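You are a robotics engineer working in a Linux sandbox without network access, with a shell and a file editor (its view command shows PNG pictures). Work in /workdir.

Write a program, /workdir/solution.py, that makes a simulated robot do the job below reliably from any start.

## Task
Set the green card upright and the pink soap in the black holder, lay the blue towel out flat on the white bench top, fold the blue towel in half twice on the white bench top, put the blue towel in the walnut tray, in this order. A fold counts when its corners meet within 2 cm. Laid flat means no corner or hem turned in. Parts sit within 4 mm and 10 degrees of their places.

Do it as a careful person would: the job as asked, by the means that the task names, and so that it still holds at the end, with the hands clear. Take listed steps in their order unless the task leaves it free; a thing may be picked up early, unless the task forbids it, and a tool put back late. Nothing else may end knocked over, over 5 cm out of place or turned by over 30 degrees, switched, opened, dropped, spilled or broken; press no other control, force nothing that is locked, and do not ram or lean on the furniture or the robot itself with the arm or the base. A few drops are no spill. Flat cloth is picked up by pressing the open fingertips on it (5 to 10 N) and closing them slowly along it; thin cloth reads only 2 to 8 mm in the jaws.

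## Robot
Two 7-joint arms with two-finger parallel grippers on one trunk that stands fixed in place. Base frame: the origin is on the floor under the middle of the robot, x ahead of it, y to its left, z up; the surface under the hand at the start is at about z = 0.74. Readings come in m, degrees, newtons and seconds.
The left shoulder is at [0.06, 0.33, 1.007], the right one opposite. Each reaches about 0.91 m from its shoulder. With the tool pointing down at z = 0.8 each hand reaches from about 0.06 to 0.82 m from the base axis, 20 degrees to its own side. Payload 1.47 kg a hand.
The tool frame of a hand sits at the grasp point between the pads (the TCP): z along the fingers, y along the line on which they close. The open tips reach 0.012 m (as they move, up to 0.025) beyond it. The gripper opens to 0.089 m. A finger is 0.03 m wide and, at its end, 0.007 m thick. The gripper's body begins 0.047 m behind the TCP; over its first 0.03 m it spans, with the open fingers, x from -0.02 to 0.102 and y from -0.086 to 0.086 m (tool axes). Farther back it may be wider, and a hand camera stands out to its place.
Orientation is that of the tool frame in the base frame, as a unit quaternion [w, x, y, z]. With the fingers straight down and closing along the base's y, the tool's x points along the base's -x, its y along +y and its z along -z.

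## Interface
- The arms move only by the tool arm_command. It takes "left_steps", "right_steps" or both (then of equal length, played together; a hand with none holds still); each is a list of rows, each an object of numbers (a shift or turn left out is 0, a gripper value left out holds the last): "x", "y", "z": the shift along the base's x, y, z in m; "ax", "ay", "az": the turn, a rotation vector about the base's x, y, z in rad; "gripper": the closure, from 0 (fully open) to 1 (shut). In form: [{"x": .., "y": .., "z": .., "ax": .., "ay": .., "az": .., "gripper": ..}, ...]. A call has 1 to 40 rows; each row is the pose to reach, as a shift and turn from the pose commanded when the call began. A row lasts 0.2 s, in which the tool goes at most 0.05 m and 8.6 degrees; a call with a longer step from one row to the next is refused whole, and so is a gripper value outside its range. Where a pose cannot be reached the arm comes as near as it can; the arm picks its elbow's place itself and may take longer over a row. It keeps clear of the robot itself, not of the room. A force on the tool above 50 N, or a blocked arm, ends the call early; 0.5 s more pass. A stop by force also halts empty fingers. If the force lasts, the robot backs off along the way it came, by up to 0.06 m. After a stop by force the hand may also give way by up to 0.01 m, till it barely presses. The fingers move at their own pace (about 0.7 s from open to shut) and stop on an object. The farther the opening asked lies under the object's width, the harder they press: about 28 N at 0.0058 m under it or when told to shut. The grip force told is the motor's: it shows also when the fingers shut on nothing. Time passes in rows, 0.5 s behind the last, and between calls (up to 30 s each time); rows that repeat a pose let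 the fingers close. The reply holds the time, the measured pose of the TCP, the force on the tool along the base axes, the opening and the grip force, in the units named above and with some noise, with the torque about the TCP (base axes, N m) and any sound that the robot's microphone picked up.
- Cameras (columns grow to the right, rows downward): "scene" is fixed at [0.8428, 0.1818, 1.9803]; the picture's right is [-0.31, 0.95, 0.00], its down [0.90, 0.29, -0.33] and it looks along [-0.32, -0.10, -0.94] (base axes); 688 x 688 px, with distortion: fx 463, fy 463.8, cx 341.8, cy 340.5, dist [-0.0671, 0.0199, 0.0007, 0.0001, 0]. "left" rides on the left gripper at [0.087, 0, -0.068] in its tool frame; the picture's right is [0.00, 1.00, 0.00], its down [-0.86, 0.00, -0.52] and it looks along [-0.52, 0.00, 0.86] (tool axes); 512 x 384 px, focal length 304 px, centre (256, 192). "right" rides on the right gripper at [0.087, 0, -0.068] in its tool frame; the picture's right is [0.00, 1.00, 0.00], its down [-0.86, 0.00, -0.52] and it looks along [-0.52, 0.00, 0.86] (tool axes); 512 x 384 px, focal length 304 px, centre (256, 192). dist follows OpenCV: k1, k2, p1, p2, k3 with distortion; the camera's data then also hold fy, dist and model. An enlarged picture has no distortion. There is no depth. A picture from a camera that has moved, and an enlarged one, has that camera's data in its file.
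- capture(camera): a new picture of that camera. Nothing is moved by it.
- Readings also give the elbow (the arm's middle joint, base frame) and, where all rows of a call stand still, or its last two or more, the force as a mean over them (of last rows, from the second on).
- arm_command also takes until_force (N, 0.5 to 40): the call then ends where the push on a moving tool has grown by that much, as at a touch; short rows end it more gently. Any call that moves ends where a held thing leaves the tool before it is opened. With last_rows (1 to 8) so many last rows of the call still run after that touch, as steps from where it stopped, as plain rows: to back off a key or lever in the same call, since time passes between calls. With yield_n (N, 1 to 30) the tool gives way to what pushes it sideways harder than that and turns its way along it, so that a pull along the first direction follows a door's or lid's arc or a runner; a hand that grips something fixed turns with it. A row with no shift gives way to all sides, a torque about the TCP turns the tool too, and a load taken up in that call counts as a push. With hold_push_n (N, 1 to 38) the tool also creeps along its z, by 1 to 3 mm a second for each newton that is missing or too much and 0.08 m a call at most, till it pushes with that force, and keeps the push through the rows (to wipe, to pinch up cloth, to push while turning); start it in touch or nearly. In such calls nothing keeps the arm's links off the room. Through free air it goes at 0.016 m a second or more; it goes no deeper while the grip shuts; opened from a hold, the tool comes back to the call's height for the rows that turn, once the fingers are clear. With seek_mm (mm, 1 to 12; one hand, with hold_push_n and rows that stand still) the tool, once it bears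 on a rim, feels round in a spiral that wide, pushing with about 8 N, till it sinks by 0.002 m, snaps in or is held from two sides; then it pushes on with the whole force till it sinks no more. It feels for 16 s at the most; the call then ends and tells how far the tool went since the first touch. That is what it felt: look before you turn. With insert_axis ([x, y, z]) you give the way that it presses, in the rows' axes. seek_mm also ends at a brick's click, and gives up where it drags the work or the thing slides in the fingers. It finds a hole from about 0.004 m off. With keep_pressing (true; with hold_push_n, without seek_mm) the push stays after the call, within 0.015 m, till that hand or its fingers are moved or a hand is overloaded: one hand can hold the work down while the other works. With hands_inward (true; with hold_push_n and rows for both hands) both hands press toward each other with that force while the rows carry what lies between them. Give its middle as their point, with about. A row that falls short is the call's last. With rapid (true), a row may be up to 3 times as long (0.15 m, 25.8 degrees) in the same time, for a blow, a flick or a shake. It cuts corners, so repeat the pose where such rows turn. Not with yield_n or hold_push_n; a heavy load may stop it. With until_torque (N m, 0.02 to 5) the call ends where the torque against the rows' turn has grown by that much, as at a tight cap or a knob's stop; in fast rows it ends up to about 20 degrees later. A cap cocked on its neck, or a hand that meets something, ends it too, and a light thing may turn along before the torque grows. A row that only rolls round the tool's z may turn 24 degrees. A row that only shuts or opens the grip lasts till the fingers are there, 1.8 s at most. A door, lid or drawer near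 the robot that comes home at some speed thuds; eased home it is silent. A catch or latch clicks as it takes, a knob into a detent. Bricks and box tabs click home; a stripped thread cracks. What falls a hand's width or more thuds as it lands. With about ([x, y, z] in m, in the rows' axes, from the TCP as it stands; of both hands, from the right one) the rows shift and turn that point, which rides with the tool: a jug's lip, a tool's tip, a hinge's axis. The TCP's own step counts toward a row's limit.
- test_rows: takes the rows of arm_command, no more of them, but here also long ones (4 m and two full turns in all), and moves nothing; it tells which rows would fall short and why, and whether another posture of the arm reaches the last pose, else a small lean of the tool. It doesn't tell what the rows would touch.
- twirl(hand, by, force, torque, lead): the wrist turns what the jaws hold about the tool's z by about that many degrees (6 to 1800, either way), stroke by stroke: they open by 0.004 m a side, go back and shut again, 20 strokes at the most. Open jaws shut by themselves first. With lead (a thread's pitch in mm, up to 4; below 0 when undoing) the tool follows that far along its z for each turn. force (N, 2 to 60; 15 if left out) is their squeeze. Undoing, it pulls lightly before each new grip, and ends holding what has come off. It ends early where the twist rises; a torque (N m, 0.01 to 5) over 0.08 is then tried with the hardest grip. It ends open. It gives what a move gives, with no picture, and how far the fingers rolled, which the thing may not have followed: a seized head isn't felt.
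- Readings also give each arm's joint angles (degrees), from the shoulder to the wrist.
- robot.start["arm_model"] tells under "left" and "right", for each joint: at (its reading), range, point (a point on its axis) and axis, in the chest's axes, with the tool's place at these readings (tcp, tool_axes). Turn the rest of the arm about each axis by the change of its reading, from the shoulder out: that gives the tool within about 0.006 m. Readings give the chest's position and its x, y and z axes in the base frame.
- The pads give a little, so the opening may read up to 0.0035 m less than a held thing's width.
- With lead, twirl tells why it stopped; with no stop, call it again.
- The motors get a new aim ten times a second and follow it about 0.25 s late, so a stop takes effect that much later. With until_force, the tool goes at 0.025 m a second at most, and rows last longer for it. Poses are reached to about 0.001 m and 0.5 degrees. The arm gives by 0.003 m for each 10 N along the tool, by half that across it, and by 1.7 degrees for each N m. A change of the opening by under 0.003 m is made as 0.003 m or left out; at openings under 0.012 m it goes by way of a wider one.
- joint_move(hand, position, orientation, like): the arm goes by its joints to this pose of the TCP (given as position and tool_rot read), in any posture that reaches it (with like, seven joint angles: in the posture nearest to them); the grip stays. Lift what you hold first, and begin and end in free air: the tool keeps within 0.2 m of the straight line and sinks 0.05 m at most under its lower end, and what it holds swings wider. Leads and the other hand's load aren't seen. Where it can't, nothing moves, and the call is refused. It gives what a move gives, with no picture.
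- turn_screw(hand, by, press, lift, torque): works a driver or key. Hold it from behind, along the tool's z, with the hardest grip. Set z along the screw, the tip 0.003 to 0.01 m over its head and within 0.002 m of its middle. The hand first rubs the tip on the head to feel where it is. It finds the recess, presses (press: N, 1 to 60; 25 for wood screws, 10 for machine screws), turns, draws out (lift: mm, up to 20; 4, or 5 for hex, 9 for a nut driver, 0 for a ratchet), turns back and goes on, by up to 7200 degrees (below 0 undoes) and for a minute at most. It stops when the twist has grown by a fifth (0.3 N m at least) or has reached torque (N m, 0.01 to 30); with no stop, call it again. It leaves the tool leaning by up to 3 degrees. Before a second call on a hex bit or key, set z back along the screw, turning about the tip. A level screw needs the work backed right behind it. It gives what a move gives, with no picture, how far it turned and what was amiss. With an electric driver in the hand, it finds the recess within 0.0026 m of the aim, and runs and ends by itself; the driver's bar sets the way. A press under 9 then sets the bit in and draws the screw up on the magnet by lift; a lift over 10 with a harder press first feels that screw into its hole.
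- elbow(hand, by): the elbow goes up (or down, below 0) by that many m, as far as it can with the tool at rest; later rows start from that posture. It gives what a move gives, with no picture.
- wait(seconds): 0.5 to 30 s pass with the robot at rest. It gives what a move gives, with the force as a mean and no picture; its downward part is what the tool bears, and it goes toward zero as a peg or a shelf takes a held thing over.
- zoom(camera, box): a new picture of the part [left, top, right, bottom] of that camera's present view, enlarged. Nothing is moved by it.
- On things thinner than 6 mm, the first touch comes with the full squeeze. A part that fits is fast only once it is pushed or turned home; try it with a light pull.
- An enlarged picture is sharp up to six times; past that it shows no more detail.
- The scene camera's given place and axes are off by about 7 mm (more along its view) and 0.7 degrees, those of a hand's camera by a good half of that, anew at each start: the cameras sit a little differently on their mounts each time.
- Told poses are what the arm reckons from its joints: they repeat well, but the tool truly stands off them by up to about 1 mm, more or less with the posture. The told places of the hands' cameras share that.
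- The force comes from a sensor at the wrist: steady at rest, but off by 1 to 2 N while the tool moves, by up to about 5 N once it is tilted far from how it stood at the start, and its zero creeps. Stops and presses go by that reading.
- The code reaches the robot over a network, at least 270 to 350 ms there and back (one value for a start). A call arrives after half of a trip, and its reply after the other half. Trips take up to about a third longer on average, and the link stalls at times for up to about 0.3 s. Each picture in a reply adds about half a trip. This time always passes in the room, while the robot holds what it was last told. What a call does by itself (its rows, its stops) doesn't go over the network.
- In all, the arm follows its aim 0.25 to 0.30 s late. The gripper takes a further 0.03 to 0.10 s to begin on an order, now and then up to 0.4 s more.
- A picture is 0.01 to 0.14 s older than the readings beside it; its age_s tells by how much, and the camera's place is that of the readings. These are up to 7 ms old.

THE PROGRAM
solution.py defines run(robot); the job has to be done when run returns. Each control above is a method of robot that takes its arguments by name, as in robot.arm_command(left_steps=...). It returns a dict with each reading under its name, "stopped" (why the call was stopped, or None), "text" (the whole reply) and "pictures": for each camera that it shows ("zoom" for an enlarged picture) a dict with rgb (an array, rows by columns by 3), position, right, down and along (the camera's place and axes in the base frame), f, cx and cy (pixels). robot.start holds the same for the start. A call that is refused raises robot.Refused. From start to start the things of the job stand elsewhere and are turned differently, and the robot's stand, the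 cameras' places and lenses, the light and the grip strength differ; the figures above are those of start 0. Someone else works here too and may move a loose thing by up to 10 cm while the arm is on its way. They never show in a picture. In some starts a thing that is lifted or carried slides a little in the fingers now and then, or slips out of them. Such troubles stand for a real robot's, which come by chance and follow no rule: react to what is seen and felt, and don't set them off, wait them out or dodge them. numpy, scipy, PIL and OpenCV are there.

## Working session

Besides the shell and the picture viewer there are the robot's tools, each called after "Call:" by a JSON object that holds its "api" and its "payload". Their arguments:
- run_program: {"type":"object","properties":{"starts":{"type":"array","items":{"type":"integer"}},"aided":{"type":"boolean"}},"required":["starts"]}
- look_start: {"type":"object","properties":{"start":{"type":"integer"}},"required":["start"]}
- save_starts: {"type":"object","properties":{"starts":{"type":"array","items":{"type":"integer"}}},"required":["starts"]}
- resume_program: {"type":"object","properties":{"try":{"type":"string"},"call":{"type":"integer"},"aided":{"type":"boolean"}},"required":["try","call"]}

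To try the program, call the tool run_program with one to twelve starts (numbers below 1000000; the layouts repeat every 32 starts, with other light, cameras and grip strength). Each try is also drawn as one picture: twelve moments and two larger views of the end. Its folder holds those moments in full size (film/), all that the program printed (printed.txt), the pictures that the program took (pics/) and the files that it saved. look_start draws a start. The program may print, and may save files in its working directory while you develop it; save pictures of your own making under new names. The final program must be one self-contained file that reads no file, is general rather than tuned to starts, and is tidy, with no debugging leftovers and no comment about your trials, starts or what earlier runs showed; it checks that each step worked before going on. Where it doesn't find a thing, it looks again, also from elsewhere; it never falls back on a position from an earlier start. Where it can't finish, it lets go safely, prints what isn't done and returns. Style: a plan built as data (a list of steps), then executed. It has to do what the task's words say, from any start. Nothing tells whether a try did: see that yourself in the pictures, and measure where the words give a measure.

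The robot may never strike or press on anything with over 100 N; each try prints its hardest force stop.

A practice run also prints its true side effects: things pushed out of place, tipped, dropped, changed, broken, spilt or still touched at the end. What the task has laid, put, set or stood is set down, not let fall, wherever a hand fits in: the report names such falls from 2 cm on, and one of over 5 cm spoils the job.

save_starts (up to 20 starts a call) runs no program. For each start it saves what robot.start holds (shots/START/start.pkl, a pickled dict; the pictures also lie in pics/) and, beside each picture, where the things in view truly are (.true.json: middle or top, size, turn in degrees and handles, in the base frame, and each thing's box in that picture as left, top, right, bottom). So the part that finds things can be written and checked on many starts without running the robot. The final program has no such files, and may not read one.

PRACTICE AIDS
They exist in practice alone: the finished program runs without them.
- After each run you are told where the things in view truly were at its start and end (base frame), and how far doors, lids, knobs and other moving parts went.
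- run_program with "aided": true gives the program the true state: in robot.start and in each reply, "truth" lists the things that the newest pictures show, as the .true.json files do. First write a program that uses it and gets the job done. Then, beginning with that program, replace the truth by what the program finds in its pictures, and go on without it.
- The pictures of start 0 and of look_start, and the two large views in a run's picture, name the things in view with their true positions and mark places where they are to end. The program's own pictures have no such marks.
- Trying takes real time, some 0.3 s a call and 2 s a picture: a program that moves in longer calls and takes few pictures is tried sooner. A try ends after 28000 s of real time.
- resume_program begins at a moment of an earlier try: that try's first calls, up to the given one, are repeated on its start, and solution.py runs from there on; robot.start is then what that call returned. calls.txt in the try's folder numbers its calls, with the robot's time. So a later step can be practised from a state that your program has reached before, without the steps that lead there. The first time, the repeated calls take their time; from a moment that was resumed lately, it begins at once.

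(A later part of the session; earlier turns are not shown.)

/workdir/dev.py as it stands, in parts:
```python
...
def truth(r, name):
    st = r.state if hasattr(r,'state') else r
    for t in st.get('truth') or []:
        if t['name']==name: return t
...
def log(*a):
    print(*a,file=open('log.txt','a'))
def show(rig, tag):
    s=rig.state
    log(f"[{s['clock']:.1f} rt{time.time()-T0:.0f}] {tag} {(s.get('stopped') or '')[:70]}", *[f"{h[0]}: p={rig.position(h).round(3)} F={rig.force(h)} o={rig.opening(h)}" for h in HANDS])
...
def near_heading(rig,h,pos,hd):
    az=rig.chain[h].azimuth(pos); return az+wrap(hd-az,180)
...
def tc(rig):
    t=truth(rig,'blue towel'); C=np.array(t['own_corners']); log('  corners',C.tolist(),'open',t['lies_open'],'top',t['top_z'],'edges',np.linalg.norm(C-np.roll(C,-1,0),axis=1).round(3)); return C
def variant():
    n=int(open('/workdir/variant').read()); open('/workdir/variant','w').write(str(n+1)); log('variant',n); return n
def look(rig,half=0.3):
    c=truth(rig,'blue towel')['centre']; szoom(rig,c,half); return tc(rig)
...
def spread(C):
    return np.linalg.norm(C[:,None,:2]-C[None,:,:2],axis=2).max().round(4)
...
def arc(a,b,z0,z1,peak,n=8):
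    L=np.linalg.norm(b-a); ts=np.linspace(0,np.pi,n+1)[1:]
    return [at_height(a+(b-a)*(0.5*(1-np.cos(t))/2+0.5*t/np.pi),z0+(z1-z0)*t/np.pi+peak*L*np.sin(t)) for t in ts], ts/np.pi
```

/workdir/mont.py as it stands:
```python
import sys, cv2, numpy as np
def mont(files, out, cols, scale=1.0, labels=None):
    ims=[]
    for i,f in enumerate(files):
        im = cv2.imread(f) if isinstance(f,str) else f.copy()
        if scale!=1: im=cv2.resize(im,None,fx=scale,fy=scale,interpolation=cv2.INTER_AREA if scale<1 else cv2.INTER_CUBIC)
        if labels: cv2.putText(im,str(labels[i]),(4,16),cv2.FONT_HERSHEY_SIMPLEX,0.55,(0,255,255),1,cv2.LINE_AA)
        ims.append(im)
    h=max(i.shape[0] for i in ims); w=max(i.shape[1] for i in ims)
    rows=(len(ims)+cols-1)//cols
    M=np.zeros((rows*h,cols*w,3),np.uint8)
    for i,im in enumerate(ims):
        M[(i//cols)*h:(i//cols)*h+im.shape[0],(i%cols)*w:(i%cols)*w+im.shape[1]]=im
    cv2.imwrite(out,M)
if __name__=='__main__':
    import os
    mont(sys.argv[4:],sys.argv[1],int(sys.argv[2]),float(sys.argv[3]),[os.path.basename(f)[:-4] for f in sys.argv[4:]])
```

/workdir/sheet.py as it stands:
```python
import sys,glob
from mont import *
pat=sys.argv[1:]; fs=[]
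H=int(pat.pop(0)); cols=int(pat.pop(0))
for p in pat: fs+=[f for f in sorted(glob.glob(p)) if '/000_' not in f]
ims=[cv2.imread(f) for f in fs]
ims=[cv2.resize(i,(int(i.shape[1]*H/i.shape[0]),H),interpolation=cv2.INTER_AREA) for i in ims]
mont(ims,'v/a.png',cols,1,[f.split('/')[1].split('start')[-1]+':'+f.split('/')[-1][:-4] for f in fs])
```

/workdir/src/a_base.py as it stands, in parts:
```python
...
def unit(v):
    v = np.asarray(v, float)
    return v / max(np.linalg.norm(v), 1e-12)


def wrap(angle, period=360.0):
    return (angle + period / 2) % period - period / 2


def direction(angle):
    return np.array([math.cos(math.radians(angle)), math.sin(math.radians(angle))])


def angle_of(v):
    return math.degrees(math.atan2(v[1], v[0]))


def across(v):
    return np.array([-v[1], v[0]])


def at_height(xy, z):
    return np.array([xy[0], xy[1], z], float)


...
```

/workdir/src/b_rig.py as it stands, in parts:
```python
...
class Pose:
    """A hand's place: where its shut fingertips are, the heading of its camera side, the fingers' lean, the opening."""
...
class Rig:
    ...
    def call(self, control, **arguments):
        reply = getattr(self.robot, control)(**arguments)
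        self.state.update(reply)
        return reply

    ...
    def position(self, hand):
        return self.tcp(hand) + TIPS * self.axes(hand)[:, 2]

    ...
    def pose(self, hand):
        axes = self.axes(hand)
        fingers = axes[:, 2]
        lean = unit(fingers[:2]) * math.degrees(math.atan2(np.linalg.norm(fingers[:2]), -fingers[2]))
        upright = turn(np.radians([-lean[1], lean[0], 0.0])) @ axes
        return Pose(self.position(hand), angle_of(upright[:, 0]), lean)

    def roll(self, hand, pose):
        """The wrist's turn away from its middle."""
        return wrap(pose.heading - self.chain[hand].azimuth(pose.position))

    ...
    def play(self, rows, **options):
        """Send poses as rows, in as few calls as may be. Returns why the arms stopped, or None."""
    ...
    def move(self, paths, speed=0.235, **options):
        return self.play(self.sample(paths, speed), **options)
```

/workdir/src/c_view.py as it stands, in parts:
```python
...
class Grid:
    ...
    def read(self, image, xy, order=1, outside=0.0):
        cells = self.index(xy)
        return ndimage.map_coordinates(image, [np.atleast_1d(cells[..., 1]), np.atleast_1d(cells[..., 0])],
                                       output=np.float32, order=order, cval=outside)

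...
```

```bash
cd /workdir && cat runs/02[678]*/log.txt | sed 's/l: p=.*r: p/p/'; python3 sheet.py 400 3 'runs/026*/pics/*zoom.png' 'runs/027*/pics/*zoom.png' 'runs/028*/pics/*zoom.png'
```

```text
  corners [[0.466, -0.161, 0.743], [0.462, -0.167, 0.763], [0.45, -0.189, 0.747], [0.459, -0.155, 0.748]] open 0.28 top 0.778 edges [0.021 0.03  0.035 0.01 ]
variant 0
[145.7 rt115] pinched  p=[ 0.358 -0.058  0.75 ] F=[ 0.4 -3.6 12.2] o=0.0209
[147.9 rt125] lifted  p=[ 0.354 -0.054  0.93 ] F=[-0.1 -0.1 -0.3] o=0.0183
  corners [[0.42, -0.078, 0.808], [0.425, -0.117, 0.841], [0.414, -0.099, 0.81], [0.421, -0.094, 0.826]] open 0.13 top 0.967 edges [0.051 0.037 0.018 0.024]
[157.5 rt165] down  p=[ 0.517 -0.404  0.764] F=[-0.1 -0.9  3.5] o=0.0176
  corners [[0.622, -0.477, 0.748], [0.635, -0.48, 0.77], [0.62, -0.501, 0.763], [0.622, -0.481, 0.753]] open 0.22 top 0.798 edges [0.026 0.027 0.022 0.006]
[161.1 rt177] released  p=[ 0.515 -0.405  0.878] F=[-0.1  0.1  0. ] o=0.05
  corners [[0.627, -0.474, 0.748], [0.641, -0.472, 0.768], [0.63, -0.496, 0.763], [0.628, -0.478, 0.753]] open 0.26 top 0.797 edges [0.024 0.027 0.021 0.006]
spread 0.0264
  corners [[0.466, -0.161, 0.743], [0.462, -0.167, 0.763], [0.45, -0.189, 0.747], [0.459, -0.155, 0.748]] open 0.28 top 0.778 edges [0.021 0.03  0.035 0.01 ]
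variant 1
[144.6 rt21] pinched  p=[ 0.283 -0.088  0.748] F=[ 0.1 -0.1 13.1] o=0.0188
[147.3 rt34] lifted  p=[ 0.271 -0.094  1.004] F=[-0.4 -0.3 -0.7] o=0.0168
  corners [[0.244, -0.14, 0.815], [0.285, -0.157, 0.834], [0.287, -0.179, 0.842], [0.255, -0.15, 0.835]] open 0.07 top 1.052 edges [0.048 0.023 0.044 0.025]
[156.5 rt77] down  p=[ 0.451 -0.453  0.761] F=[0.5 0.2 1. ] o=0.0168
  corners [[0.636, -0.462, 0.748], [0.636, -0.484, 0.767], [0.629, -0.511, 0.749], [0.627, -0.476, 0.752]] open 0.26 top 0.806 edges [0.029 0.033 0.035 0.017]
[159.5 rt90] released  p=[ 0.451 -0.453  0.88 ] F=[-0.2 -0.1  0. ] o=0.05
  corners [[0.636, -0.462, 0.748], [0.637, -0.484, 0.766], [0.629, -0.511, 0.748], [0.627, -0.476, 0.752]] open 0.28 top 0.789 edges [0.028 0.033 0.035 0.017]
spread 0.0495
  corners [[0.466, -0.161, 0.743], [0.462, -0.167, 0.763], [0.45, -0.189, 0.747], [0.459, -0.155, 0.748]] open 0.28 top 0.778 edges [0.021 0.03  0.035 0.01 ]
variant 2
[146.6 rt28] pinched  p=[ 0.36  -0.096  0.754] F=[-0.3  0.2  9.6] o=0.0192
[148.3 rt36] lifted  p=[ 0.353 -0.101  0.845] F=[-0.3 -0.1 -0.7] o=0.0188
  corners [[0.439, -0.14, 0.776], [0.442, -0.162, 0.81], [0.428, -0.157, 0.778], [0.441, -0.146, 0.799]] open 0.16 top 0.868 edges [0.041 0.035 0.027 0.024]
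[154.6 rt63] down  p=[ 0.53  -0.439  0.769] F=[-1.3  1.3  6.7] o=0.0168
  corners [[0.614, -0.46, 0.748], [0.631, -0.488, 0.766], [0.624, -0.474, 0.748], [0.626, -0.453, 0.752]] open 0.19 top 0.797 edges [0.037 0.024 0.021 0.014]
[158.2 rt78] released  p=[ 0.528 -0.439  0.877] F=[ 0.5 -0.5  0.9] o=0.05
  corners [[0.615, -0.46, 0.748], [0.647, -0.477, 0.764], [0.636, -0.493, 0.748], [0.627, -0.452, 0.75]] open 0.22 top 0.795 edges [0.04  0.025 0.042 0.015]
spread 0.042
```

View /workdir/v/a.png

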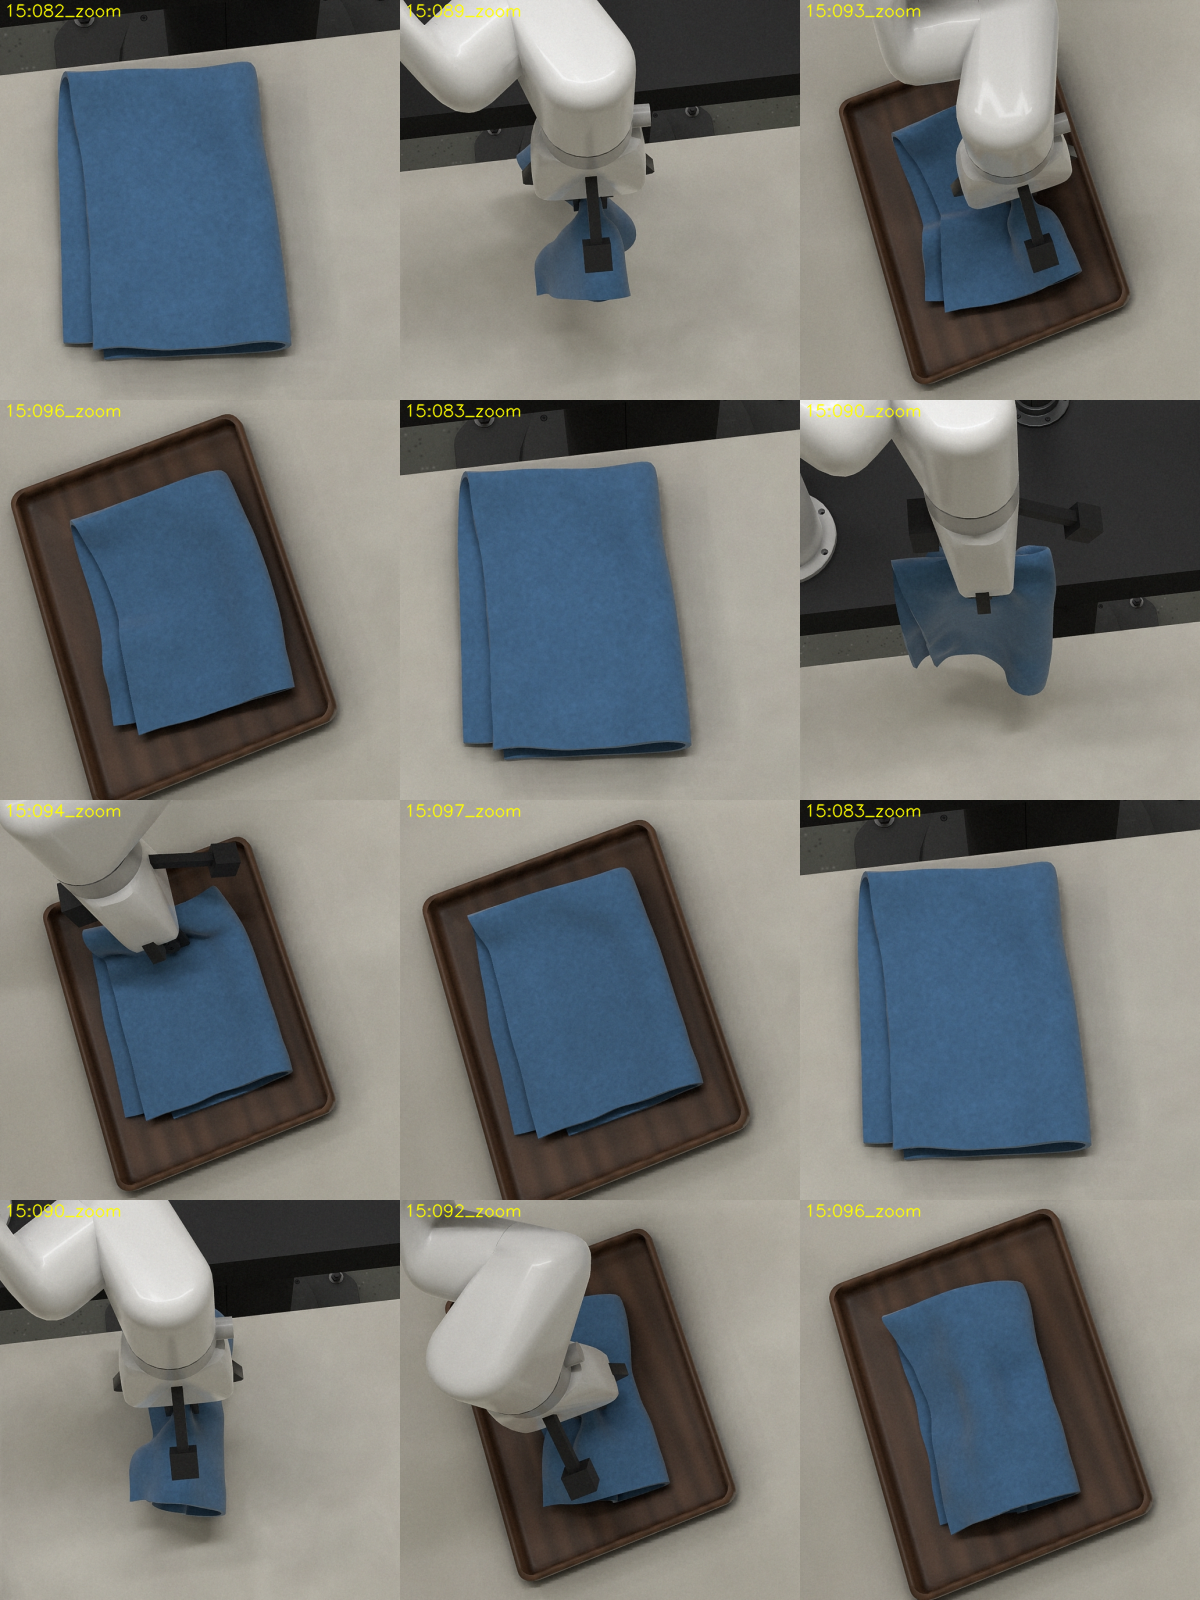

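```bash
cd /workdir && cat >> dev.py <<'EOF'
def rot2(a): return np.array([[np.cos(np.radians(a)),-np.sin(np.radians(a))],[np.sin(np.radians(a)),np.cos(np.radians(a))]])
def offs(rig,ref):
    t=truth(rig,'blue towel'); C=np.array(t['own_corners'])[:,:2]; Q=np.array(t['corners'])[:,:2]
    E=Q-np.roll(Q,1,0); a=np.degrees(np.angle(np.sum(np.linalg.norm(E,axis=1)*np.exp(4j*np.arctan2(E[:,1],E[:,0]))))/4); a=ref+wrap(a-ref,90)
    o=(C-C.mean(0))@rot2(a)*1000
    log('  offs',o.round(0).astype(int).tolist(),'ang',round(a),'spread',spread(C),'open',t['lies_open'],'top',t['top_z'],'centre',t['centre']); return o
EOF
cat > solution.py <<'EOF'
exec(open('/workdir/dev.py').read())
def run(robot):
    rig=Rig(robot); rig.call('capture',camera='scene'); o0=offs(rig,0)
    v=variant(); h='right'
    ctr=np.array([0.357,-0.098]); TC=np.array([0.525,-0.443]); rot=14+2
    if v==0: edge,d,op,tilt,gap,L=np.array([0.405,-0.185]),direction(90),0.07,14,0.004,0.19
    if v==1: edge,d,op,tilt,gap,L=np.array([0.464,-0.125]),direction(180),0.06,14,0.004,0.235
    if v==2: edge,d,op,tilt,gap,L=np.array([0.41,-0.16]),direction(90),0.06,0,0.0,0.18
    if v==3: edge,d,op,tilt,gap,L=np.array([0.463,-0.18]),direction(135),0.075,14,0.0,0.25
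    p=at_height(edge+d*(op/2-gap),0.768); P=Pose(p,near_heading(rig,h,p,angle_of(d)+90),d*tilt)
    rig.move({h:[P.but(z=0.85,opening=op),P]}); Q=rig.pose(h); w=0.016; D=at_height(d,0)
    rig.play({h:[Q]*6+[Q.but(opening=op-(op-w)*s,shift=D*(op-w)*s/2) for s in np.linspace(0,1,9)[1:]]+[Q.but(opening=0,shift=D*(op-w)/2)]},hold_push_n=10); show(rig,'pinched')
    g=rig.position(h)[:2]; dst=TC+rot2(rot)@(g-ctr); d2=rot2(rot)@d; hd=P.heading+rot
    m=unit(ctr-g); m2=rot2(rot)@m; H=L-0.055
    rig.move({h:[P.but(position=at_height(g+m*H*0.8,0.79+H),lean=(0,0))]},speed=0.15); look(rig,0.2)
    top=dst+m2*(H+0.005)
    rig.move({h:[Pose(at_height(top,0.79+H),hd),Pose(at_height(top,0.75+H),hd)]+[Pose(at_height(top-m2*(H+0.005)*s,0.762+(H-0.012)*(1-s)),hd,d2*tilt*s) for s in (0.25,0.5,0.75,1)]},speed=0.12)
    show(rig,'down'); Q=rig.pose(h); D=at_height(d2,0)
    rig.move({h:[Q.but(opening=w+(op-w)*s,shift=-D*(op-w)*s/2) for s in (0.2,0.4,0.6,0.8,1)]+[Q.but(z=0.88,shift=-D*(op-w)/2)]},speed=0.2)
    rig.move({'right':[Pose([0.25,-0.62,0.95],hd)]})
    look(rig,0.18); o1=offs(rig,rot); log('change',(o1-o0).round(0).tolist())
EOF
echo 0 > variant
```

```text
(no output)
```

Call:
{"api": "resume_program", "payload": {"try": "025_start15", "call": 54, "aided": true}}

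```text
start 15: the program ran to its end; ended at 162 s after 10 calls; force stops 0; side effects: none; picture: runs/029_start15/film.png
truly, at the start (base frame, m): black holder middle [0.345, 0.397, 0.755], turned 141.0 degrees; green card middle [0.589, 0.218, 0.783], turned -63.0 degrees; pink soap middle [0.436, 0.248, 0.749], turned -141.0 degrees; blue towel middle [0.459, -0.059, 0.758], its own corners [[0.389, -0.075, 0.743], [0.501, -0.161, 0.743], [0.582, 0.084, 0.744], [0.327, -0.037, 0.751]], 34% lying open; white bench top top [0.579, -0.05, 0.74], turned -90.0 degrees; tray top [0.525, -0.443, 0.745], turned -76.0 degrees; cream card middle [0.626, 0.237, 0.783], turned -63.0 degrees; oak card rack middle [0.626, 0.237, 0.751], turned -63.0 degrees; red card middle [0.664, 0.256, 0.783], turned -63.0 degrees
truly, at the end (base frame, m): black holder middle [0.345, 0.397, 0.755], turned 141.0 degrees; green card middle [0.589, 0.218, 0.783], turned -63.0 degrees; pink soap middle [0.436, 0.248, 0.749], turned -141.0 degrees; blue towel middle [0.524, -0.43, 0.762], its own corners [[0.641, -0.45, 0.759], [0.642, -0.475, 0.778], [0.633, -0.482, 0.749], [0.634, -0.451, 0.765]], 24% lying open; white bench top top [0.579, -0.05, 0.74], turned -90.0 degrees; tray top [0.525, -0.443, 0.745], turned -76.0 degrees; cream card middle [0.626, 0.237, 0.783], turned -63.0 degrees; oak card rack middle [0.626, 0.237, 0.751], turned -63.0 degrees; red card middle [0.664, 0.256, 0.783], turned -63.0 degrees; walnut tray middle [0.525, -0.443, 0.752], turned -76.0 degrees
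```

Call:
{"api": "resume_program", "payload": {"try": "025_start15", "call": 54, "aided": true}}

```text
start 15: the program ran to its end; ended at 161 s after 10 calls; force stops 0; side effects: none; picture: runs/030_start15/film.png
truly, at the start (base frame, m): black holder middle [0.345, 0.397, 0.755], turned 141.0 degrees; green card middle [0.589, 0.218, 0.783], turned -63.0 degrees; pink soap middle [0.436, 0.248, 0.749], turned -141.0 degrees; blue towel middle [0.459, -0.059, 0.758], its own corners [[0.389, -0.075, 0.743], [0.501, -0.161, 0.743], [0.582, 0.084, 0.744], [0.327, -0.037, 0.751]], 34% lying open; white bench top top [0.579, -0.05, 0.74], turned -90.0 degrees; tray top [0.525, -0.443, 0.745], turned -76.0 degrees; cream card middle [0.626, 0.237, 0.783], turned -63.0 degrees; oak card rack middle [0.626, 0.237, 0.751], turned -63.0 degrees; red card middle [0.664, 0.256, 0.783], turned -63.0 degrees
truly, at the end (base frame, m): black holder middle [0.345, 0.397, 0.755], turned 141.0 degrees; green card middle [0.589, 0.218, 0.783], turned -63.0 degrees; pink soap middle [0.436, 0.248, 0.749], turned -141.0 degrees; blue towel middle [0.517, -0.439, 0.761], its own corners [[0.618, -0.485, 0.748], [0.641, -0.475, 0.769], [0.634, -0.501, 0.766], [0.612, -0.471, 0.752]], 27% lying open; white bench top top [0.579, -0.05, 0.74], turned -90.0 degrees; tray top [0.525, -0.443, 0.745], turned -76.0 degrees; cream card middle [0.626, 0.237, 0.783], turned -63.0 degrees; oak card rack middle [0.626, 0.237, 0.751], turned -63.0 degrees; red card middle [0.664, 0.256, 0.783], turned -63.0 degrees; walnut tray middle [0.525, -0.443, 0.752], turned -76.0 degrees
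```

Call:
{"api": "resume_program", "payload": {"try": "025_start15", "call": 54, "aided": true}}

```text
start 15: the program ran to its end; ended at 163 s after 10 calls; force stops 0; side effects: none; picture: runs/031_start15/film.png
truly, at the start (base frame, m): black holder middle [0.345, 0.397, 0.755], turned 141.0 degrees; green card middle [0.589, 0.218, 0.783], turned -63.0 degrees; pink soap middle [0.436, 0.248, 0.749], turned -141.0 degrees; blue towel middle [0.459, -0.059, 0.758], its own corners [[0.389, -0.075, 0.743], [0.501, -0.161, 0.743], [0.582, 0.084, 0.744], [0.327, -0.037, 0.751]], 34% lying open; white bench top top [0.579, -0.05, 0.74], turned -90.0 degrees; tray top [0.525, -0.443, 0.745], turned -76.0 degrees; cream card middle [0.626, 0.237, 0.783], turned -63.0 degrees; oak card rack middle [0.626, 0.237, 0.751], turned -63.0 degrees; red card middle [0.664, 0.256, 0.783], turned -63.0 degrees
truly, at the end (base frame, m): black holder middle [0.345, 0.397, 0.755], turned 141.0 degrees; green card middle [0.589, 0.218, 0.783], turned -63.0 degrees; pink soap middle [0.436, 0.248, 0.749], turned -141.0 degrees; blue towel middle [0.521, -0.429, 0.762], its own corners [[0.627, -0.425, 0.757], [0.645, -0.458, 0.755], [0.636, -0.472, 0.748], [0.626, -0.436, 0.748]], 24% lying open; white bench top top [0.579, -0.05, 0.74], turned -90.0 degrees; tray top [0.525, -0.443, 0.745], turned -76.0 degrees; cream card middle [0.626, 0.237, 0.783], turned -63.0 degrees; oak card rack middle [0.626, 0.237, 0.751], turned -63.0 degrees; red card middle [0.664, 0.256, 0.783], turned -63.0 degrees; walnut tray middle [0.525, -0.443, 0.752], turned -76.0 degrees
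```

Call:
{"api": "resume_program", "payload": {"try": "025_start15", "call": 54, "aided": true}}

```text
start 15: the program ran to its end; ended at 162 s after 10 calls; force stops 0; side effects: none; picture: runs/032_start15/film.png
truly, at the start (base frame, m): black holder middle [0.345, 0.397, 0.755], turned 141.0 degrees; green card middle [0.589, 0.218, 0.783], turned -63.0 degrees; pink soap middle [0.436, 0.248, 0.749], turned -141.0 degrees; blue towel middle [0.459, -0.059, 0.758], its own corners [[0.389, -0.075, 0.743], [0.501, -0.161, 0.743], [0.582, 0.084, 0.744], [0.327, -0.037, 0.751]], 34% lying open; white bench top top [0.579, -0.05, 0.74], turned -90.0 degrees; tray top [0.525, -0.443, 0.745], turned -76.0 degrees; cream card middle [0.626, 0.237, 0.783], turned -63.0 degrees; oak card rack middle [0.626, 0.237, 0.751], turned -63.0 degrees; red card middle [0.664, 0.256, 0.783], turned -63.0 degrees
truly, at the end (base frame, m): black holder middle [0.345, 0.397, 0.755], turned 141.0 degrees; green card middle [0.589, 0.218, 0.783], turned -63.0 degrees; pink soap middle [0.436, 0.248, 0.749], turned -141.0 degrees; blue towel middle [0.522, -0.43, 0.761], its own corners [[0.624, -0.465, 0.748], [0.639, -0.467, 0.758], [0.626, -0.492, 0.748], [0.623, -0.461, 0.753]], 28% lying open; white bench top top [0.579, -0.05, 0.74], turned -90.0 degrees; tray top [0.525, -0.443, 0.745], turned -76.0 degrees; cream card middle [0.626, 0.237, 0.783], turned -63.0 degrees; oak card rack middle [0.626, 0.237, 0.751], turned -63.0 degrees; red card middle [0.664, 0.256, 0.783], turned -63.0 degrees; walnut tray middle [0.525, -0.443, 0.752], turned -76.0 degrees
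```

```bash
cd /workdir && cat runs/029*/log.txt runs/03[012]*/log.txt | sed 's/l: p=.*r: p/p/' | grep -v corners; python3 sheet.py 330 4 $(for r in 029 030 031 032; do ls runs/$r*/pics/*zoom.png | tail -2; done)
```

```text
  offs [[6, 7], [3, 1], [-8, -22], [-1, 13]] ang -4 spread 0.0352 open 0.28 top 0.778 centre [0.359, -0.096, 0.753]
variant 0
[145.8 rt22] pinched  p=[ 0.408 -0.121  0.749] F=[-1.7 -2.6 10. ] o=0.0168
[155.6 rt78] down  p=[ 0.581 -0.451  0.765] F=[-2.6 -0.4  7. ] o=0.0148
  offs [[7, 13], [2, -11], [-8, -16], [0, 14]] ang 13 spread 0.033 open 0.24 top 0.789 centre [0.524, -0.43, 0.762]
change [[0.0, 6.0], [-1.0, -12.0], [-0.0, 6.0], [1.0, 1.0]]
  offs [[6, 7], [3, 1], [-8, -22], [-1, 13]] ang -4 spread 0.0352 open 0.28 top 0.778 centre [0.359, -0.096, 0.753]
variant 1
[143.9 rt33] pinched  p=[ 0.414 -0.123  0.75 ] F=[2.1 0.4 9.3] o=0.0181
[154.5 rt89] down  p=[ 0.586 -0.45   0.763] F=[-1.6  0.1  2.4] o=0.0164
  offs [[-8, 0], [16, 4], [3, -19], [-11, 15]] ang 15 spread 0.0372 open 0.27 top 0.785 centre [0.517, -0.439, 0.761]
change [[-15.0, -7.0], [14.0, 3.0], [11.0, 2.0], [-10.0, 2.0]]
  offs [[6, 7], [3, 1], [-8, -22], [-1, 13]] ang -4 spread 0.0352 open 0.28 top 0.778 centre [0.359, -0.096, 0.753]
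variant 2
[146.1 rt25] pinched  p=[ 0.413 -0.108  0.754] F=[-1.3 -3.5 10.6] o=0.0164
[155.8 rt71] down  p=[ 0.583 -0.437  0.767] F=[-3.6  0.  10.5] o=0.0144
  offs [[-1, 24], [9, -13], [-4, -24], [-4, 13]] ang 14 spread 0.0479 open 0.24 top 0.786 centre [0.521, -0.429, 0.762]
change [[-7.0, 16.0], [6.0, -14.0], [4.0, -3.0], [-3.0, 0.0]]
  offs [[6, 7], [3, 1], [-8, -22], [-1, 13]] ang -4 spread 0.0352 open 0.28 top 0.778 centre [0.359, -0.096, 0.753]
variant 3
[145.2 rt23] pinched  p=[ 0.414 -0.127  0.749] F=[-1.1 -0.7 11.2] o=0.0125
[156.2 rt77] down  p=[ 0.589 -0.455  0.764] F=[-1.2  0.1  2. ] o=0.0108
  offs [[-2, 7], [12, 1], [-7, -20], [-2, 11]] ang 14 spread 0.0311 open 0.28 top 0.779 centre [0.522, -0.43, 0.761]
change [[-9.0, -0.0], [9.0, 0.0], [1.0, 2.0], [-1.0, -2.0]]
```

View /workdir/v/a.png

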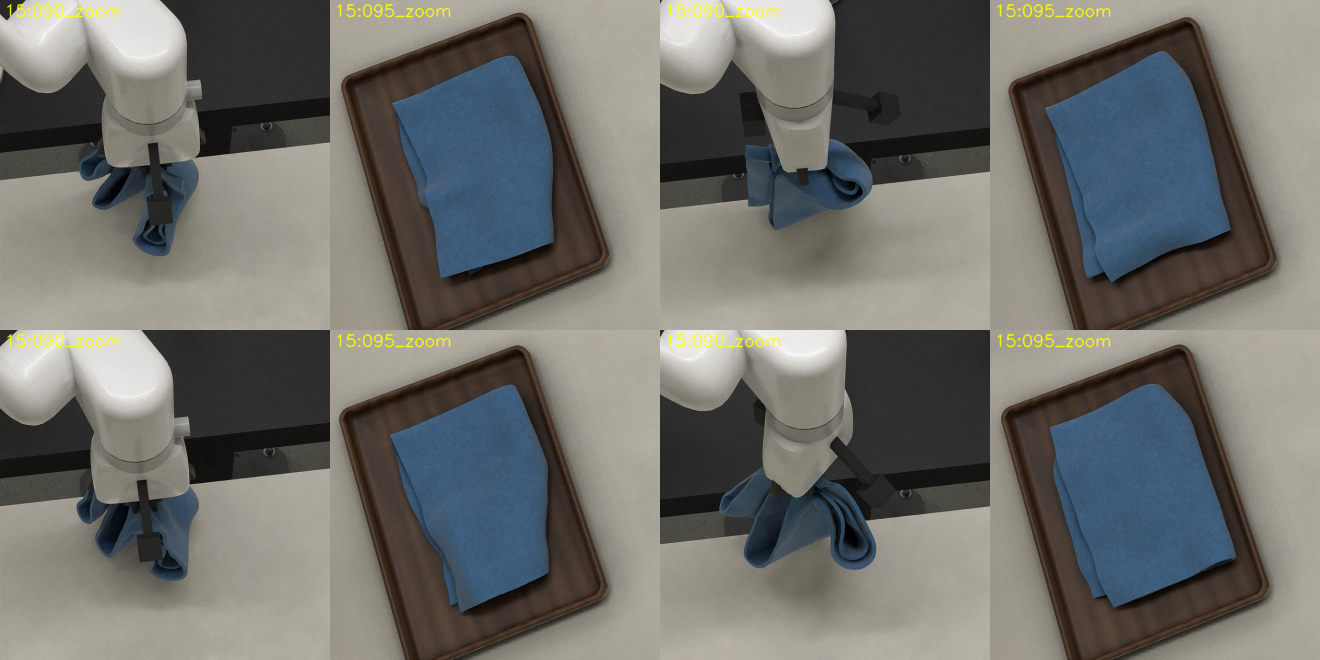

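```bash
cd /workdir && cat >> dev.py <<'EOF'
def apinch(rig,P,d,op,w,F,n=8):
    Q={h:rig.pose(h) for h in P}; D={h:at_height(d[h] if isinstance(d,dict) else d,0) for h in P}
    rig.play({h:[q]*6+[q.but(opening=op-(op-w)*s,shift=D[h]*(op-w)*s/2) for s in np.linspace(0,1,n+1)[1:]]+[q.but(opening=0,shift=D[h]*(op-w)/2)] for h,q in Q.items()},hold_push_n=F); show(rig,'pinched')
EOF
cat > solution.py <<'EOF'
exec(open('/workdir/dev.py').read())
def run(robot):
    rig=Rig(robot); rig.call('capture',camera='scene'); C=tc(rig)[:,:2]
    F,op,tilt,gap,short,zend,peak,endlean=8,0.05,14,0.008,0.045,0.775,0.35,0
    d=unit(C[1]-C[0]); e=across(d) # toward crease
    src={'left':C[0]+e*0.025,'right':C[0]+e*0.195}; W=np.linalg.norm(C[0]-C[1])
    P={h:Pose(at_height(s+d*(op/2-gap),0.757),angle_of(e)+(180 if h=='left' else 0),d*tilt) for h,s in src.items()}
    rig.move({'left':[Pose([0.5,0.25,0.9],0,opening=op)],'right':[Pose([0.27,-0.1,0.9],180,opening=op)]})
    rig.move({h:[p.but(z=0.85),p] for h,p in P.items()}); show(rig,'above')
    apinch(rig,P,d,op,0.007,F)
    way={}
    for h,p in P.items():
        pts,ts=arc(rig.position(h)[:2],src[h]+d*(W-short),0.745,zend,peak)
        way[h]=[p.but(position=q,lean=d*(tilt*(1-t)+endlean*t)) for q,t in zip(pts,ts)]
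    rig.move(way,speed=0.15); show(rig,'over'); rig.call('capture',camera='left'); rig.call('capture',camera='right'); tc(rig)
    rig.move({h:[rig.pose(h).but(opening=0.04),rig.pose(h).but(z=0.88)] for h in P},speed=0.2); show(rig,'released')
    rig.move({'left':[Pose([0.4,0.4,0.95],0)],'right':[Pose([0.27,-0.42,0.95],135)]})
    look(rig,0.15); offs(rig,0); log(truth(rig,'blue towel'))
EOF
echo 0 > variant
```

```text
(no output)
```

Call:
{"api": "resume_program", "payload": {"try": "021_start15", "call": 44, "aided": true}}

```text
start 15: the program ran to its end; ended at 133 s after 11 calls; force stops 0; side effects: none; picture: runs/033_start15/film.png
truly, at the start (base frame, m): black holder middle [0.345, 0.397, 0.755], turned 141.0 degrees; green card middle [0.589, 0.218, 0.783], turned -63.0 degrees; pink soap middle [0.436, 0.248, 0.749], turned -141.0 degrees; blue towel middle [0.459, -0.059, 0.758], its own corners [[0.389, -0.075, 0.743], [0.501, -0.161, 0.743], [0.582, 0.084, 0.744], [0.327, -0.037, 0.751]], 34% lying open; white bench top top [0.579, -0.05, 0.74], turned -90.0 degrees; tray top [0.525, -0.443, 0.745], turned -76.0 degrees; cream card middle [0.626, 0.237, 0.783], turned -63.0 degrees; oak card rack middle [0.626, 0.237, 0.751], turned -63.0 degrees; red card middle [0.664, 0.256, 0.783], turned -63.0 degrees
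truly, at the end (base frame, m): black holder middle [0.345, 0.397, 0.755], turned 141.0 degrees; green card middle [0.589, 0.218, 0.783], turned -63.0 degrees; pink soap middle [0.436, 0.248, 0.749], turned -141.0 degrees; blue towel middle [0.368, 0.065, 0.752], its own corners [[0.478, 0.12, 0.771], [0.48, 0.132, 0.743], [0.467, 0.133, 0.749], [0.467, 0.143, 0.754]], 26% lying open; white bench top top [0.579, -0.05, 0.74], turned -90.0 degrees; tray top [0.525, -0.443, 0.745], turned -76.0 degrees; cream card middle [0.626, 0.237, 0.783], turned -63.0 degrees; walnut tray middle [0.525, -0.443, 0.752], turned -76.0 degrees; red card middle [0.664, 0.256, 0.783], turned -63.0 degrees; oak card rack middle [0.626, 0.237, 0.751], turned -63.0 degrees
```

```bash
cd /workdir && cat runs/033*/log.txt; tail -1 runs/033*/calls.txt; python3 sheet.py 384 3 $(ls runs/033*/pics/*.png | tail -8 | grep -E 'zoom|left|right')
```

```text
  corners [[0.465, -0.168, 0.743], [0.48, 0.124, 0.743], [0.467, 0.126, 0.749], [0.457, -0.163, 0.756]] open 0.5 top 0.76 edges [0.292 0.014 0.289 0.016]
[117.5 rt14] above  l: p=[ 0.441 -0.15   0.757] F=[ 0.2 -0.2 -0.2] o=0.0504 r: p=[ 0.271 -0.142  0.757] F=[ 0.1 -0.2  0.2] o=0.05
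[121.7 rt28] pinched  l: p=[ 0.443 -0.126  0.745] F=[-0.2 -1.9  7.1] o=0.0071 r: p=[ 0.274 -0.115  0.744] F=[-0.5 -1.2  6.9] o=0.0144
[125.5 rt45] over  l: p=[0.452 0.083 0.77 ] F=[-0.1  0.1 -0.4] o=0.0069 r: p=[0.282 0.089 0.773] F=[-0.2 -0.3  0.4] o=0.014
  corners [[0.476, 0.079, 0.77], [0.48, 0.132, 0.743], [0.467, 0.133, 0.749], [0.466, 0.083, 0.803]] open 0.26 top 0.803 edges [0.06  0.014 0.074 0.035]
[128.7 rt55] released  l: p=[0.452 0.083 0.88 ] F=[ 0.5  0.  -0.3] o=0.04 r: p=[0.281 0.087 0.88 ] F=[-0.3 -0.1  0.1] o=0.04
  corners [[0.478, 0.12, 0.771], [0.48, 0.132, 0.743], [0.467, 0.133, 0.749], [0.467, 0.143, 0.754]] open 0.26 top 0.786 edges [0.031 0.014 0.011 0.031]
  offs [[5, -12], [7, 0], [-6, 1], [-6, 11]] ang -2 spread 0.0255 open 0.26 top 0.786 centre [0.368, 0.065, 0.752]
{'name': 'blue towel', 'centre': [0.368, 0.065, 0.752], 'corners': [[0.479, -0.014, 0.745], [0.48, 0.132, 0.743], [0.261, 0.142, 0.743], [0.255, -0.003, 0.746]], 'top_z': 0.786, 'own_corners': [[0.478, 0.12, 0.771], [0.48, 0.132, 0.743], [0.467, 0.133, 0.749], [0.467, 0.143, 0.754]], 'lies_open': 0.26}
55 132.3 s zoom
```

View /workdir/v/a.png

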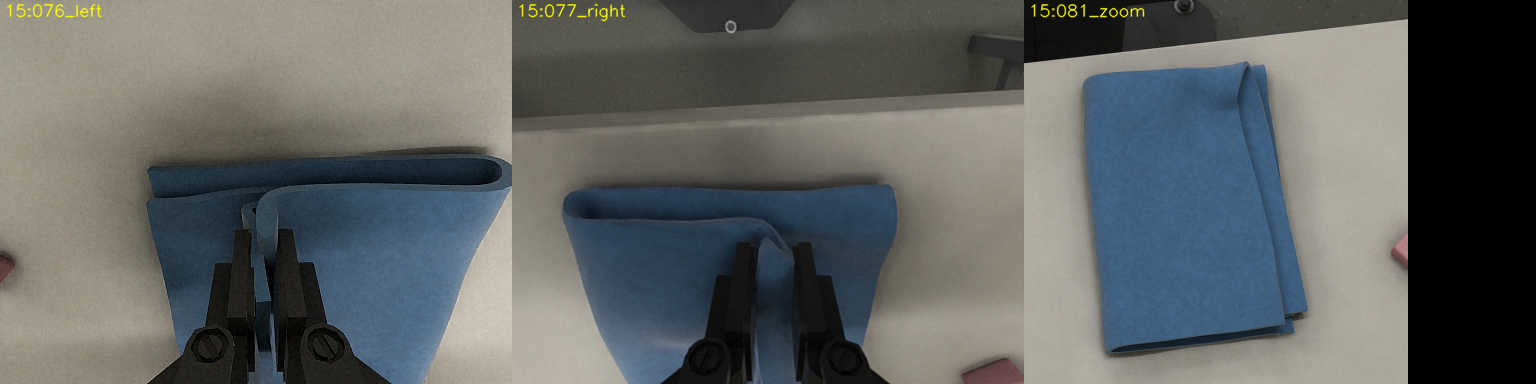

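```bash
cd /workdir && cat > solution.py <<'EOF'
exec(open('/workdir/dev.py').read())
def run(robot):
    rig=Rig(robot); rig.call('capture',camera='scene'); o0=offs(rig,0)
    v=variant(); h='right'
    op,tilt,gap,F,zc,zend=[(0.06,14,0.008,8,0.785,0.772),(0.06,14,0.008,8,0.83,0.772),(0.05,20,0.008,5,0.785,0.772)][v]
    ctr=np.array([0.367,0.063]); TC=np.array([0.525,-0.443]); rot=14+2
    edge,d=np.array([0.367,-0.009]),direction(88)
    p=at_height(edge+d*(op/2-gap),0.768); P=Pose(p,near_heading(rig,h,p,angle_of(d)+90),d*tilt)
    rig.move({h:[P.but(z=0.85,opening=op),P]}); w=0.018
    apinch(rig,{h:P},d,op,w,F)
    g=rig.position(h)[:2]; dst=TC+rot2(rot)@(g-ctr); d2=rot2(rot)@d; hd=P.heading+rot
    mid=dst+d2*0.26
    rig.move({h:[P.but(position=at_height(g-d*0.03,0.765)),Pose(at_height(mid,zc),hd,d2*tilt),Pose(at_height(dst+d2*0.08,zc),hd,d2*tilt)]},speed=0.12); rig.call('capture',camera=h); offs(rig,rot)
    rig.move({h:[Pose(at_height(dst,zend),hd,d2*tilt)]},speed=0.1)
    show(rig,'down'); Q=rig.pose(h); D=at_height(d2,0);  rig.call('capture',camera=h); offs(rig,rot)
    rig.move({h:[Q.but(opening=w+(op-w)*s,shift=-D*(op-w)*s/2) for s in (0.33,0.67,1)]+[Q.but(z=0.88,shift=-D*(op-w)/2)]},speed=0.2)
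    rig.move({'right':[Pose([0.25,-0.62,0.95],hd)]})
    look(rig,0.18); o1=offs(rig,rot); log('change',(o1-o0).round(0).tolist())
EOF
echo 0 > variant
```

```text
(no output)
```

Call:
{"api": "resume_program", "payload": {"try": "033_start15", "call": 55, "aided": true}}

```text
start 15: the program ran to its end; ended at 157 s after 11 calls; force stops 0; side effects: none; picture: runs/034_start15/film.png
truly, at the start (base frame, m): black holder middle [0.345, 0.397, 0.755], turned 141.0 degrees; green card middle [0.589, 0.218, 0.783], turned -63.0 degrees; pink soap middle [0.436, 0.248, 0.749], turned -141.0 degrees; blue towel middle [0.459, -0.059, 0.758], its own corners [[0.389, -0.075, 0.743], [0.501, -0.161, 0.743], [0.582, 0.084, 0.744], [0.327, -0.037, 0.751]], 34% lying open; white bench top top [0.579, -0.05, 0.74], turned -90.0 degrees; tray top [0.525, -0.443, 0.745], turned -76.0 degrees; cream card middle [0.626, 0.237, 0.783], turned -63.0 degrees; oak card rack middle [0.626, 0.237, 0.751], turned -63.0 degrees; red card middle [0.664, 0.256, 0.783], turned -63.0 degrees
truly, at the end (base frame, m): black holder middle [0.345, 0.397, 0.755], turned 141.0 degrees; green card middle [0.589, 0.218, 0.783], turned -63.0 degrees; pink soap middle [0.436, 0.248, 0.749], turned -141.0 degrees; blue towel middle [0.526, -0.436, 0.762], its own corners [[0.616, -0.356, 0.767], [0.613, -0.343, 0.743], [0.601, -0.346, 0.749], [0.596, -0.338, 0.754]], 24% lying open; white bench top top [0.579, -0.05, 0.74], turned -90.0 degrees; tray top [0.557, -0.577, 0.745], turned -77.0 degrees; cream card middle [0.626, 0.237, 0.783], turned -63.0 degrees; red card middle [0.664, 0.256, 0.783], turned -63.0 degrees; oak card rack middle [0.626,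 0.237, 0.751], turned -63.0 degrees; walnut tray middle [0.557, -0.577, 0.752], turned -77.0 degrees
```

Call:
{"api": "resume_program", "payload": {"try": "033_start15", "call": 55, "aided": true}}

```text
start 15: the program ran to its end; ended at 157 s after 11 calls; force stops 0; side effects: none; picture: runs/035_start15/film.png
truly, at the start (base frame, m): black holder middle [0.345, 0.397, 0.755], turned 141.0 degrees; green card middle [0.589, 0.218, 0.783], turned -63.0 degrees; pink soap middle [0.436, 0.248, 0.749], turned -141.0 degrees; blue towel middle [0.459, -0.059, 0.758], its own corners [[0.389, -0.075, 0.743], [0.501, -0.161, 0.743], [0.582, 0.084, 0.744], [0.327, -0.037, 0.751]], 34% lying open; white bench top top [0.579, -0.05, 0.74], turned -90.0 degrees; tray top [0.525, -0.443, 0.745], turned -76.0 degrees; cream card middle [0.626, 0.237, 0.783], turned -63.0 degrees; oak card rack middle [0.626, 0.237, 0.751], turned -63.0 degrees; red card middle [0.664, 0.256, 0.783], turned -63.0 degrees
truly, at the end (base frame, m): black holder middle [0.345, 0.397, 0.755], turned 141.0 degrees; green card middle [0.589, 0.218, 0.783], turned -63.0 degrees; pink soap middle [0.436, 0.248, 0.749], turned -141.0 degrees; blue towel middle [0.527, -0.438, 0.758], its own corners [[0.62, -0.363, 0.773], [0.611, -0.335, 0.748], [0.602, -0.344, 0.754], [0.601, -0.341, 0.76]], 26% lying open; white bench top top [0.579, -0.05, 0.74], turned -90.0 degrees; tray top [0.525, -0.443, 0.745], turned -76.0 degrees; cream card middle [0.626, 0.237, 0.783], turned -63.0 degrees; red card middle [0.664, 0.256, 0.783], turned -63.0 degrees; oak card rack middle [0.626, 0.237, 0.751], turned -63.0 degrees; walnut tray middle [0.525, -0.443, 0.752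], turned -76.0 degrees
```

Call:
{"api": "resume_program", "payload": {"try": "033_start15", "call": 55, "aided": true}}

```text
start 15: the program ran to its end; ended at 157 s after 11 calls; force stops 0; side effects: none; picture: runs/036_start15/film.png
truly, at the start (base frame, m): black holder middle [0.345, 0.397, 0.755], turned 141.0 degrees; green card middle [0.589, 0.218, 0.783], turned -63.0 degrees; pink soap middle [0.436, 0.248, 0.749], turned -141.0 degrees; blue towel middle [0.459, -0.059, 0.758], its own corners [[0.389, -0.075, 0.743], [0.501, -0.161, 0.743], [0.582, 0.084, 0.744], [0.327, -0.037, 0.751]], 34% lying open; white bench top top [0.579, -0.05, 0.74], turned -90.0 degrees; tray top [0.525, -0.443, 0.745], turned -76.0 degrees; cream card middle [0.626, 0.237, 0.783], turned -63.0 degrees; oak card rack middle [0.626, 0.237, 0.751], turned -63.0 degrees; red card middle [0.664, 0.256, 0.783], turned -63.0 degrees
truly, at the end (base frame, m): black holder middle [0.345, 0.397, 0.755], turned 141.0 degrees; green card middle [0.589, 0.218, 0.783], turned -63.0 degrees; pink soap middle [0.436, 0.248, 0.749], turned -141.0 degrees; blue towel middle [0.523, -0.43, 0.764], its own corners [[0.623, -0.366, 0.763], [0.608, -0.322, 0.743], [0.602, -0.345, 0.749], [0.6, -0.344, 0.755]], 26% lying open; white bench top top [0.579, -0.05, 0.74], turned -90.0 degrees; tray top [0.555, -0.561, 0.745], turned -76.0 degrees; cream card middle [0.626, 0.237, 0.783], turned -63.0 degrees; red card middle [0.664, 0.256, 0.783], turned -63.0 degrees; oak card rack middle [0.626, 0.237, 0.751], turned -63.0 degrees; walnut tray middle [0.555, -0.561, 0.752], turned -76.0 degrees
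```

```bash
cd /workdir && cat runs/03[456]*/log.txt | sed 's/l: p=.*r: p/p/' | grep -v corners; python3 sheet.py 300 3 $(for r in 034 035 036; do ls runs/$r*/pics/*.png | grep -E 'zoom|right' | tail -3; done)
```

```text
  offs [[5, -12], [7, 0], [-6, 1], [-6, 11]] ang -2 spread 0.0255 open 0.26 top 0.786 centre [0.368, 0.065, 0.752]
variant 0
[142.7 rt87] pinched  p=[0.371 0.041 0.752] F=[-0.9 -3.  11.3] o=0.0183
  offs [[6, -12], [7, 0], [-5, 1], [-8, 10]] ang 14 spread 0.0262 open 0.21 top 0.811 centre [0.503, -0.358, 0.766]
[149.9 rt123] down  p=[ 0.535 -0.463  0.772] F=[-0.8  1.   0.8] o=0.0168
  offs [[6, -12], [8, 1], [-6, 1], [-8, 10]] ang 13 spread 0.0255 open 0.22 top 0.804 centre [0.525, -0.434, 0.764]
  offs [[7, -12], [7, 1], [-5, 1], [-8, 10]] ang 13 spread 0.0269 open 0.24 top 0.794 centre [0.526, -0.436, 0.762]
change [[1.0, -0.0], [-0.0, 1.0], [1.0, 0.0], [-2.0, -1.0]]
  offs [[5, -12], [7, 0], [-6, 1], [-6, 11]] ang -2 spread 0.0255 open 0.26 top 0.786 centre [0.368, 0.065, 0.752]
variant 1
[142.6 rt31] pinched  p=[0.371 0.041 0.752] F=[-0.6 -1.7 10.9] o=0.0183
  offs [[4, -17], [7, 6], [-5, 2], [-6, 8]] ang 14 spread 0.0272 open 0.19 top 0.856 centre [0.507, -0.363, 0.8]
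[150.1 rt72] down  p=[ 0.535 -0.463  0.773] F=[-0.4 -0.4  0.5] o=0.0168
  offs [[7, -20], [5, 10], [-6, 3], [-6, 6]] ang 15 spread 0.0294 open 0.22 top 0.805 centre [0.526, -0.433, 0.766]
  offs [[7, -19], [5, 10], [-6, 3], [-6, 6]] ang 14 spread 0.0294 open 0.26 top 0.791 centre [0.527, -0.438, 0.758]
change [[2.0, -8.0], [-2.0, 10.0], [0.0, 2.0], [0.0, -4.0]]
  offs [[5, -12], [7, 0], [-6, 1], [-6, 11]] ang -2 spread 0.0255 open 0.26 top 0.786 centre [0.368, 0.065, 0.752]
variant 2
[142.3 rt24] pinched  p=[0.37  0.032 0.754] F=[-0.9 -0.1  5.4] o=0.014
  offs [[6, -20], [8, 17], [-6, 0], [-8, 3]] ang 17 spread 0.0369 open 0.25 top 0.807 centre [0.5, -0.352, 0.764]
[149.7 rt63] down  p=[ 0.537 -0.471  0.776] F=[-1.   2.4  9.4] o=0.0127
  offs [[6, -21], [8, 19], [-6, 0], [-8, 3]] ang 17 spread 0.04 open 0.25 top 0.802 centre [0.522, -0.426, 0.766]
  offs [[8, -25], [6, 21], [-6, 1], [-8, 3]] ang 16 spread 0.0465 open 0.26 top 0.798 centre [0.523, -0.43, 0.764]
change [[3.0, -13.0], [-1.0, 21.0], [-0.0, 0.0], [-1.0, -8.0]]
```

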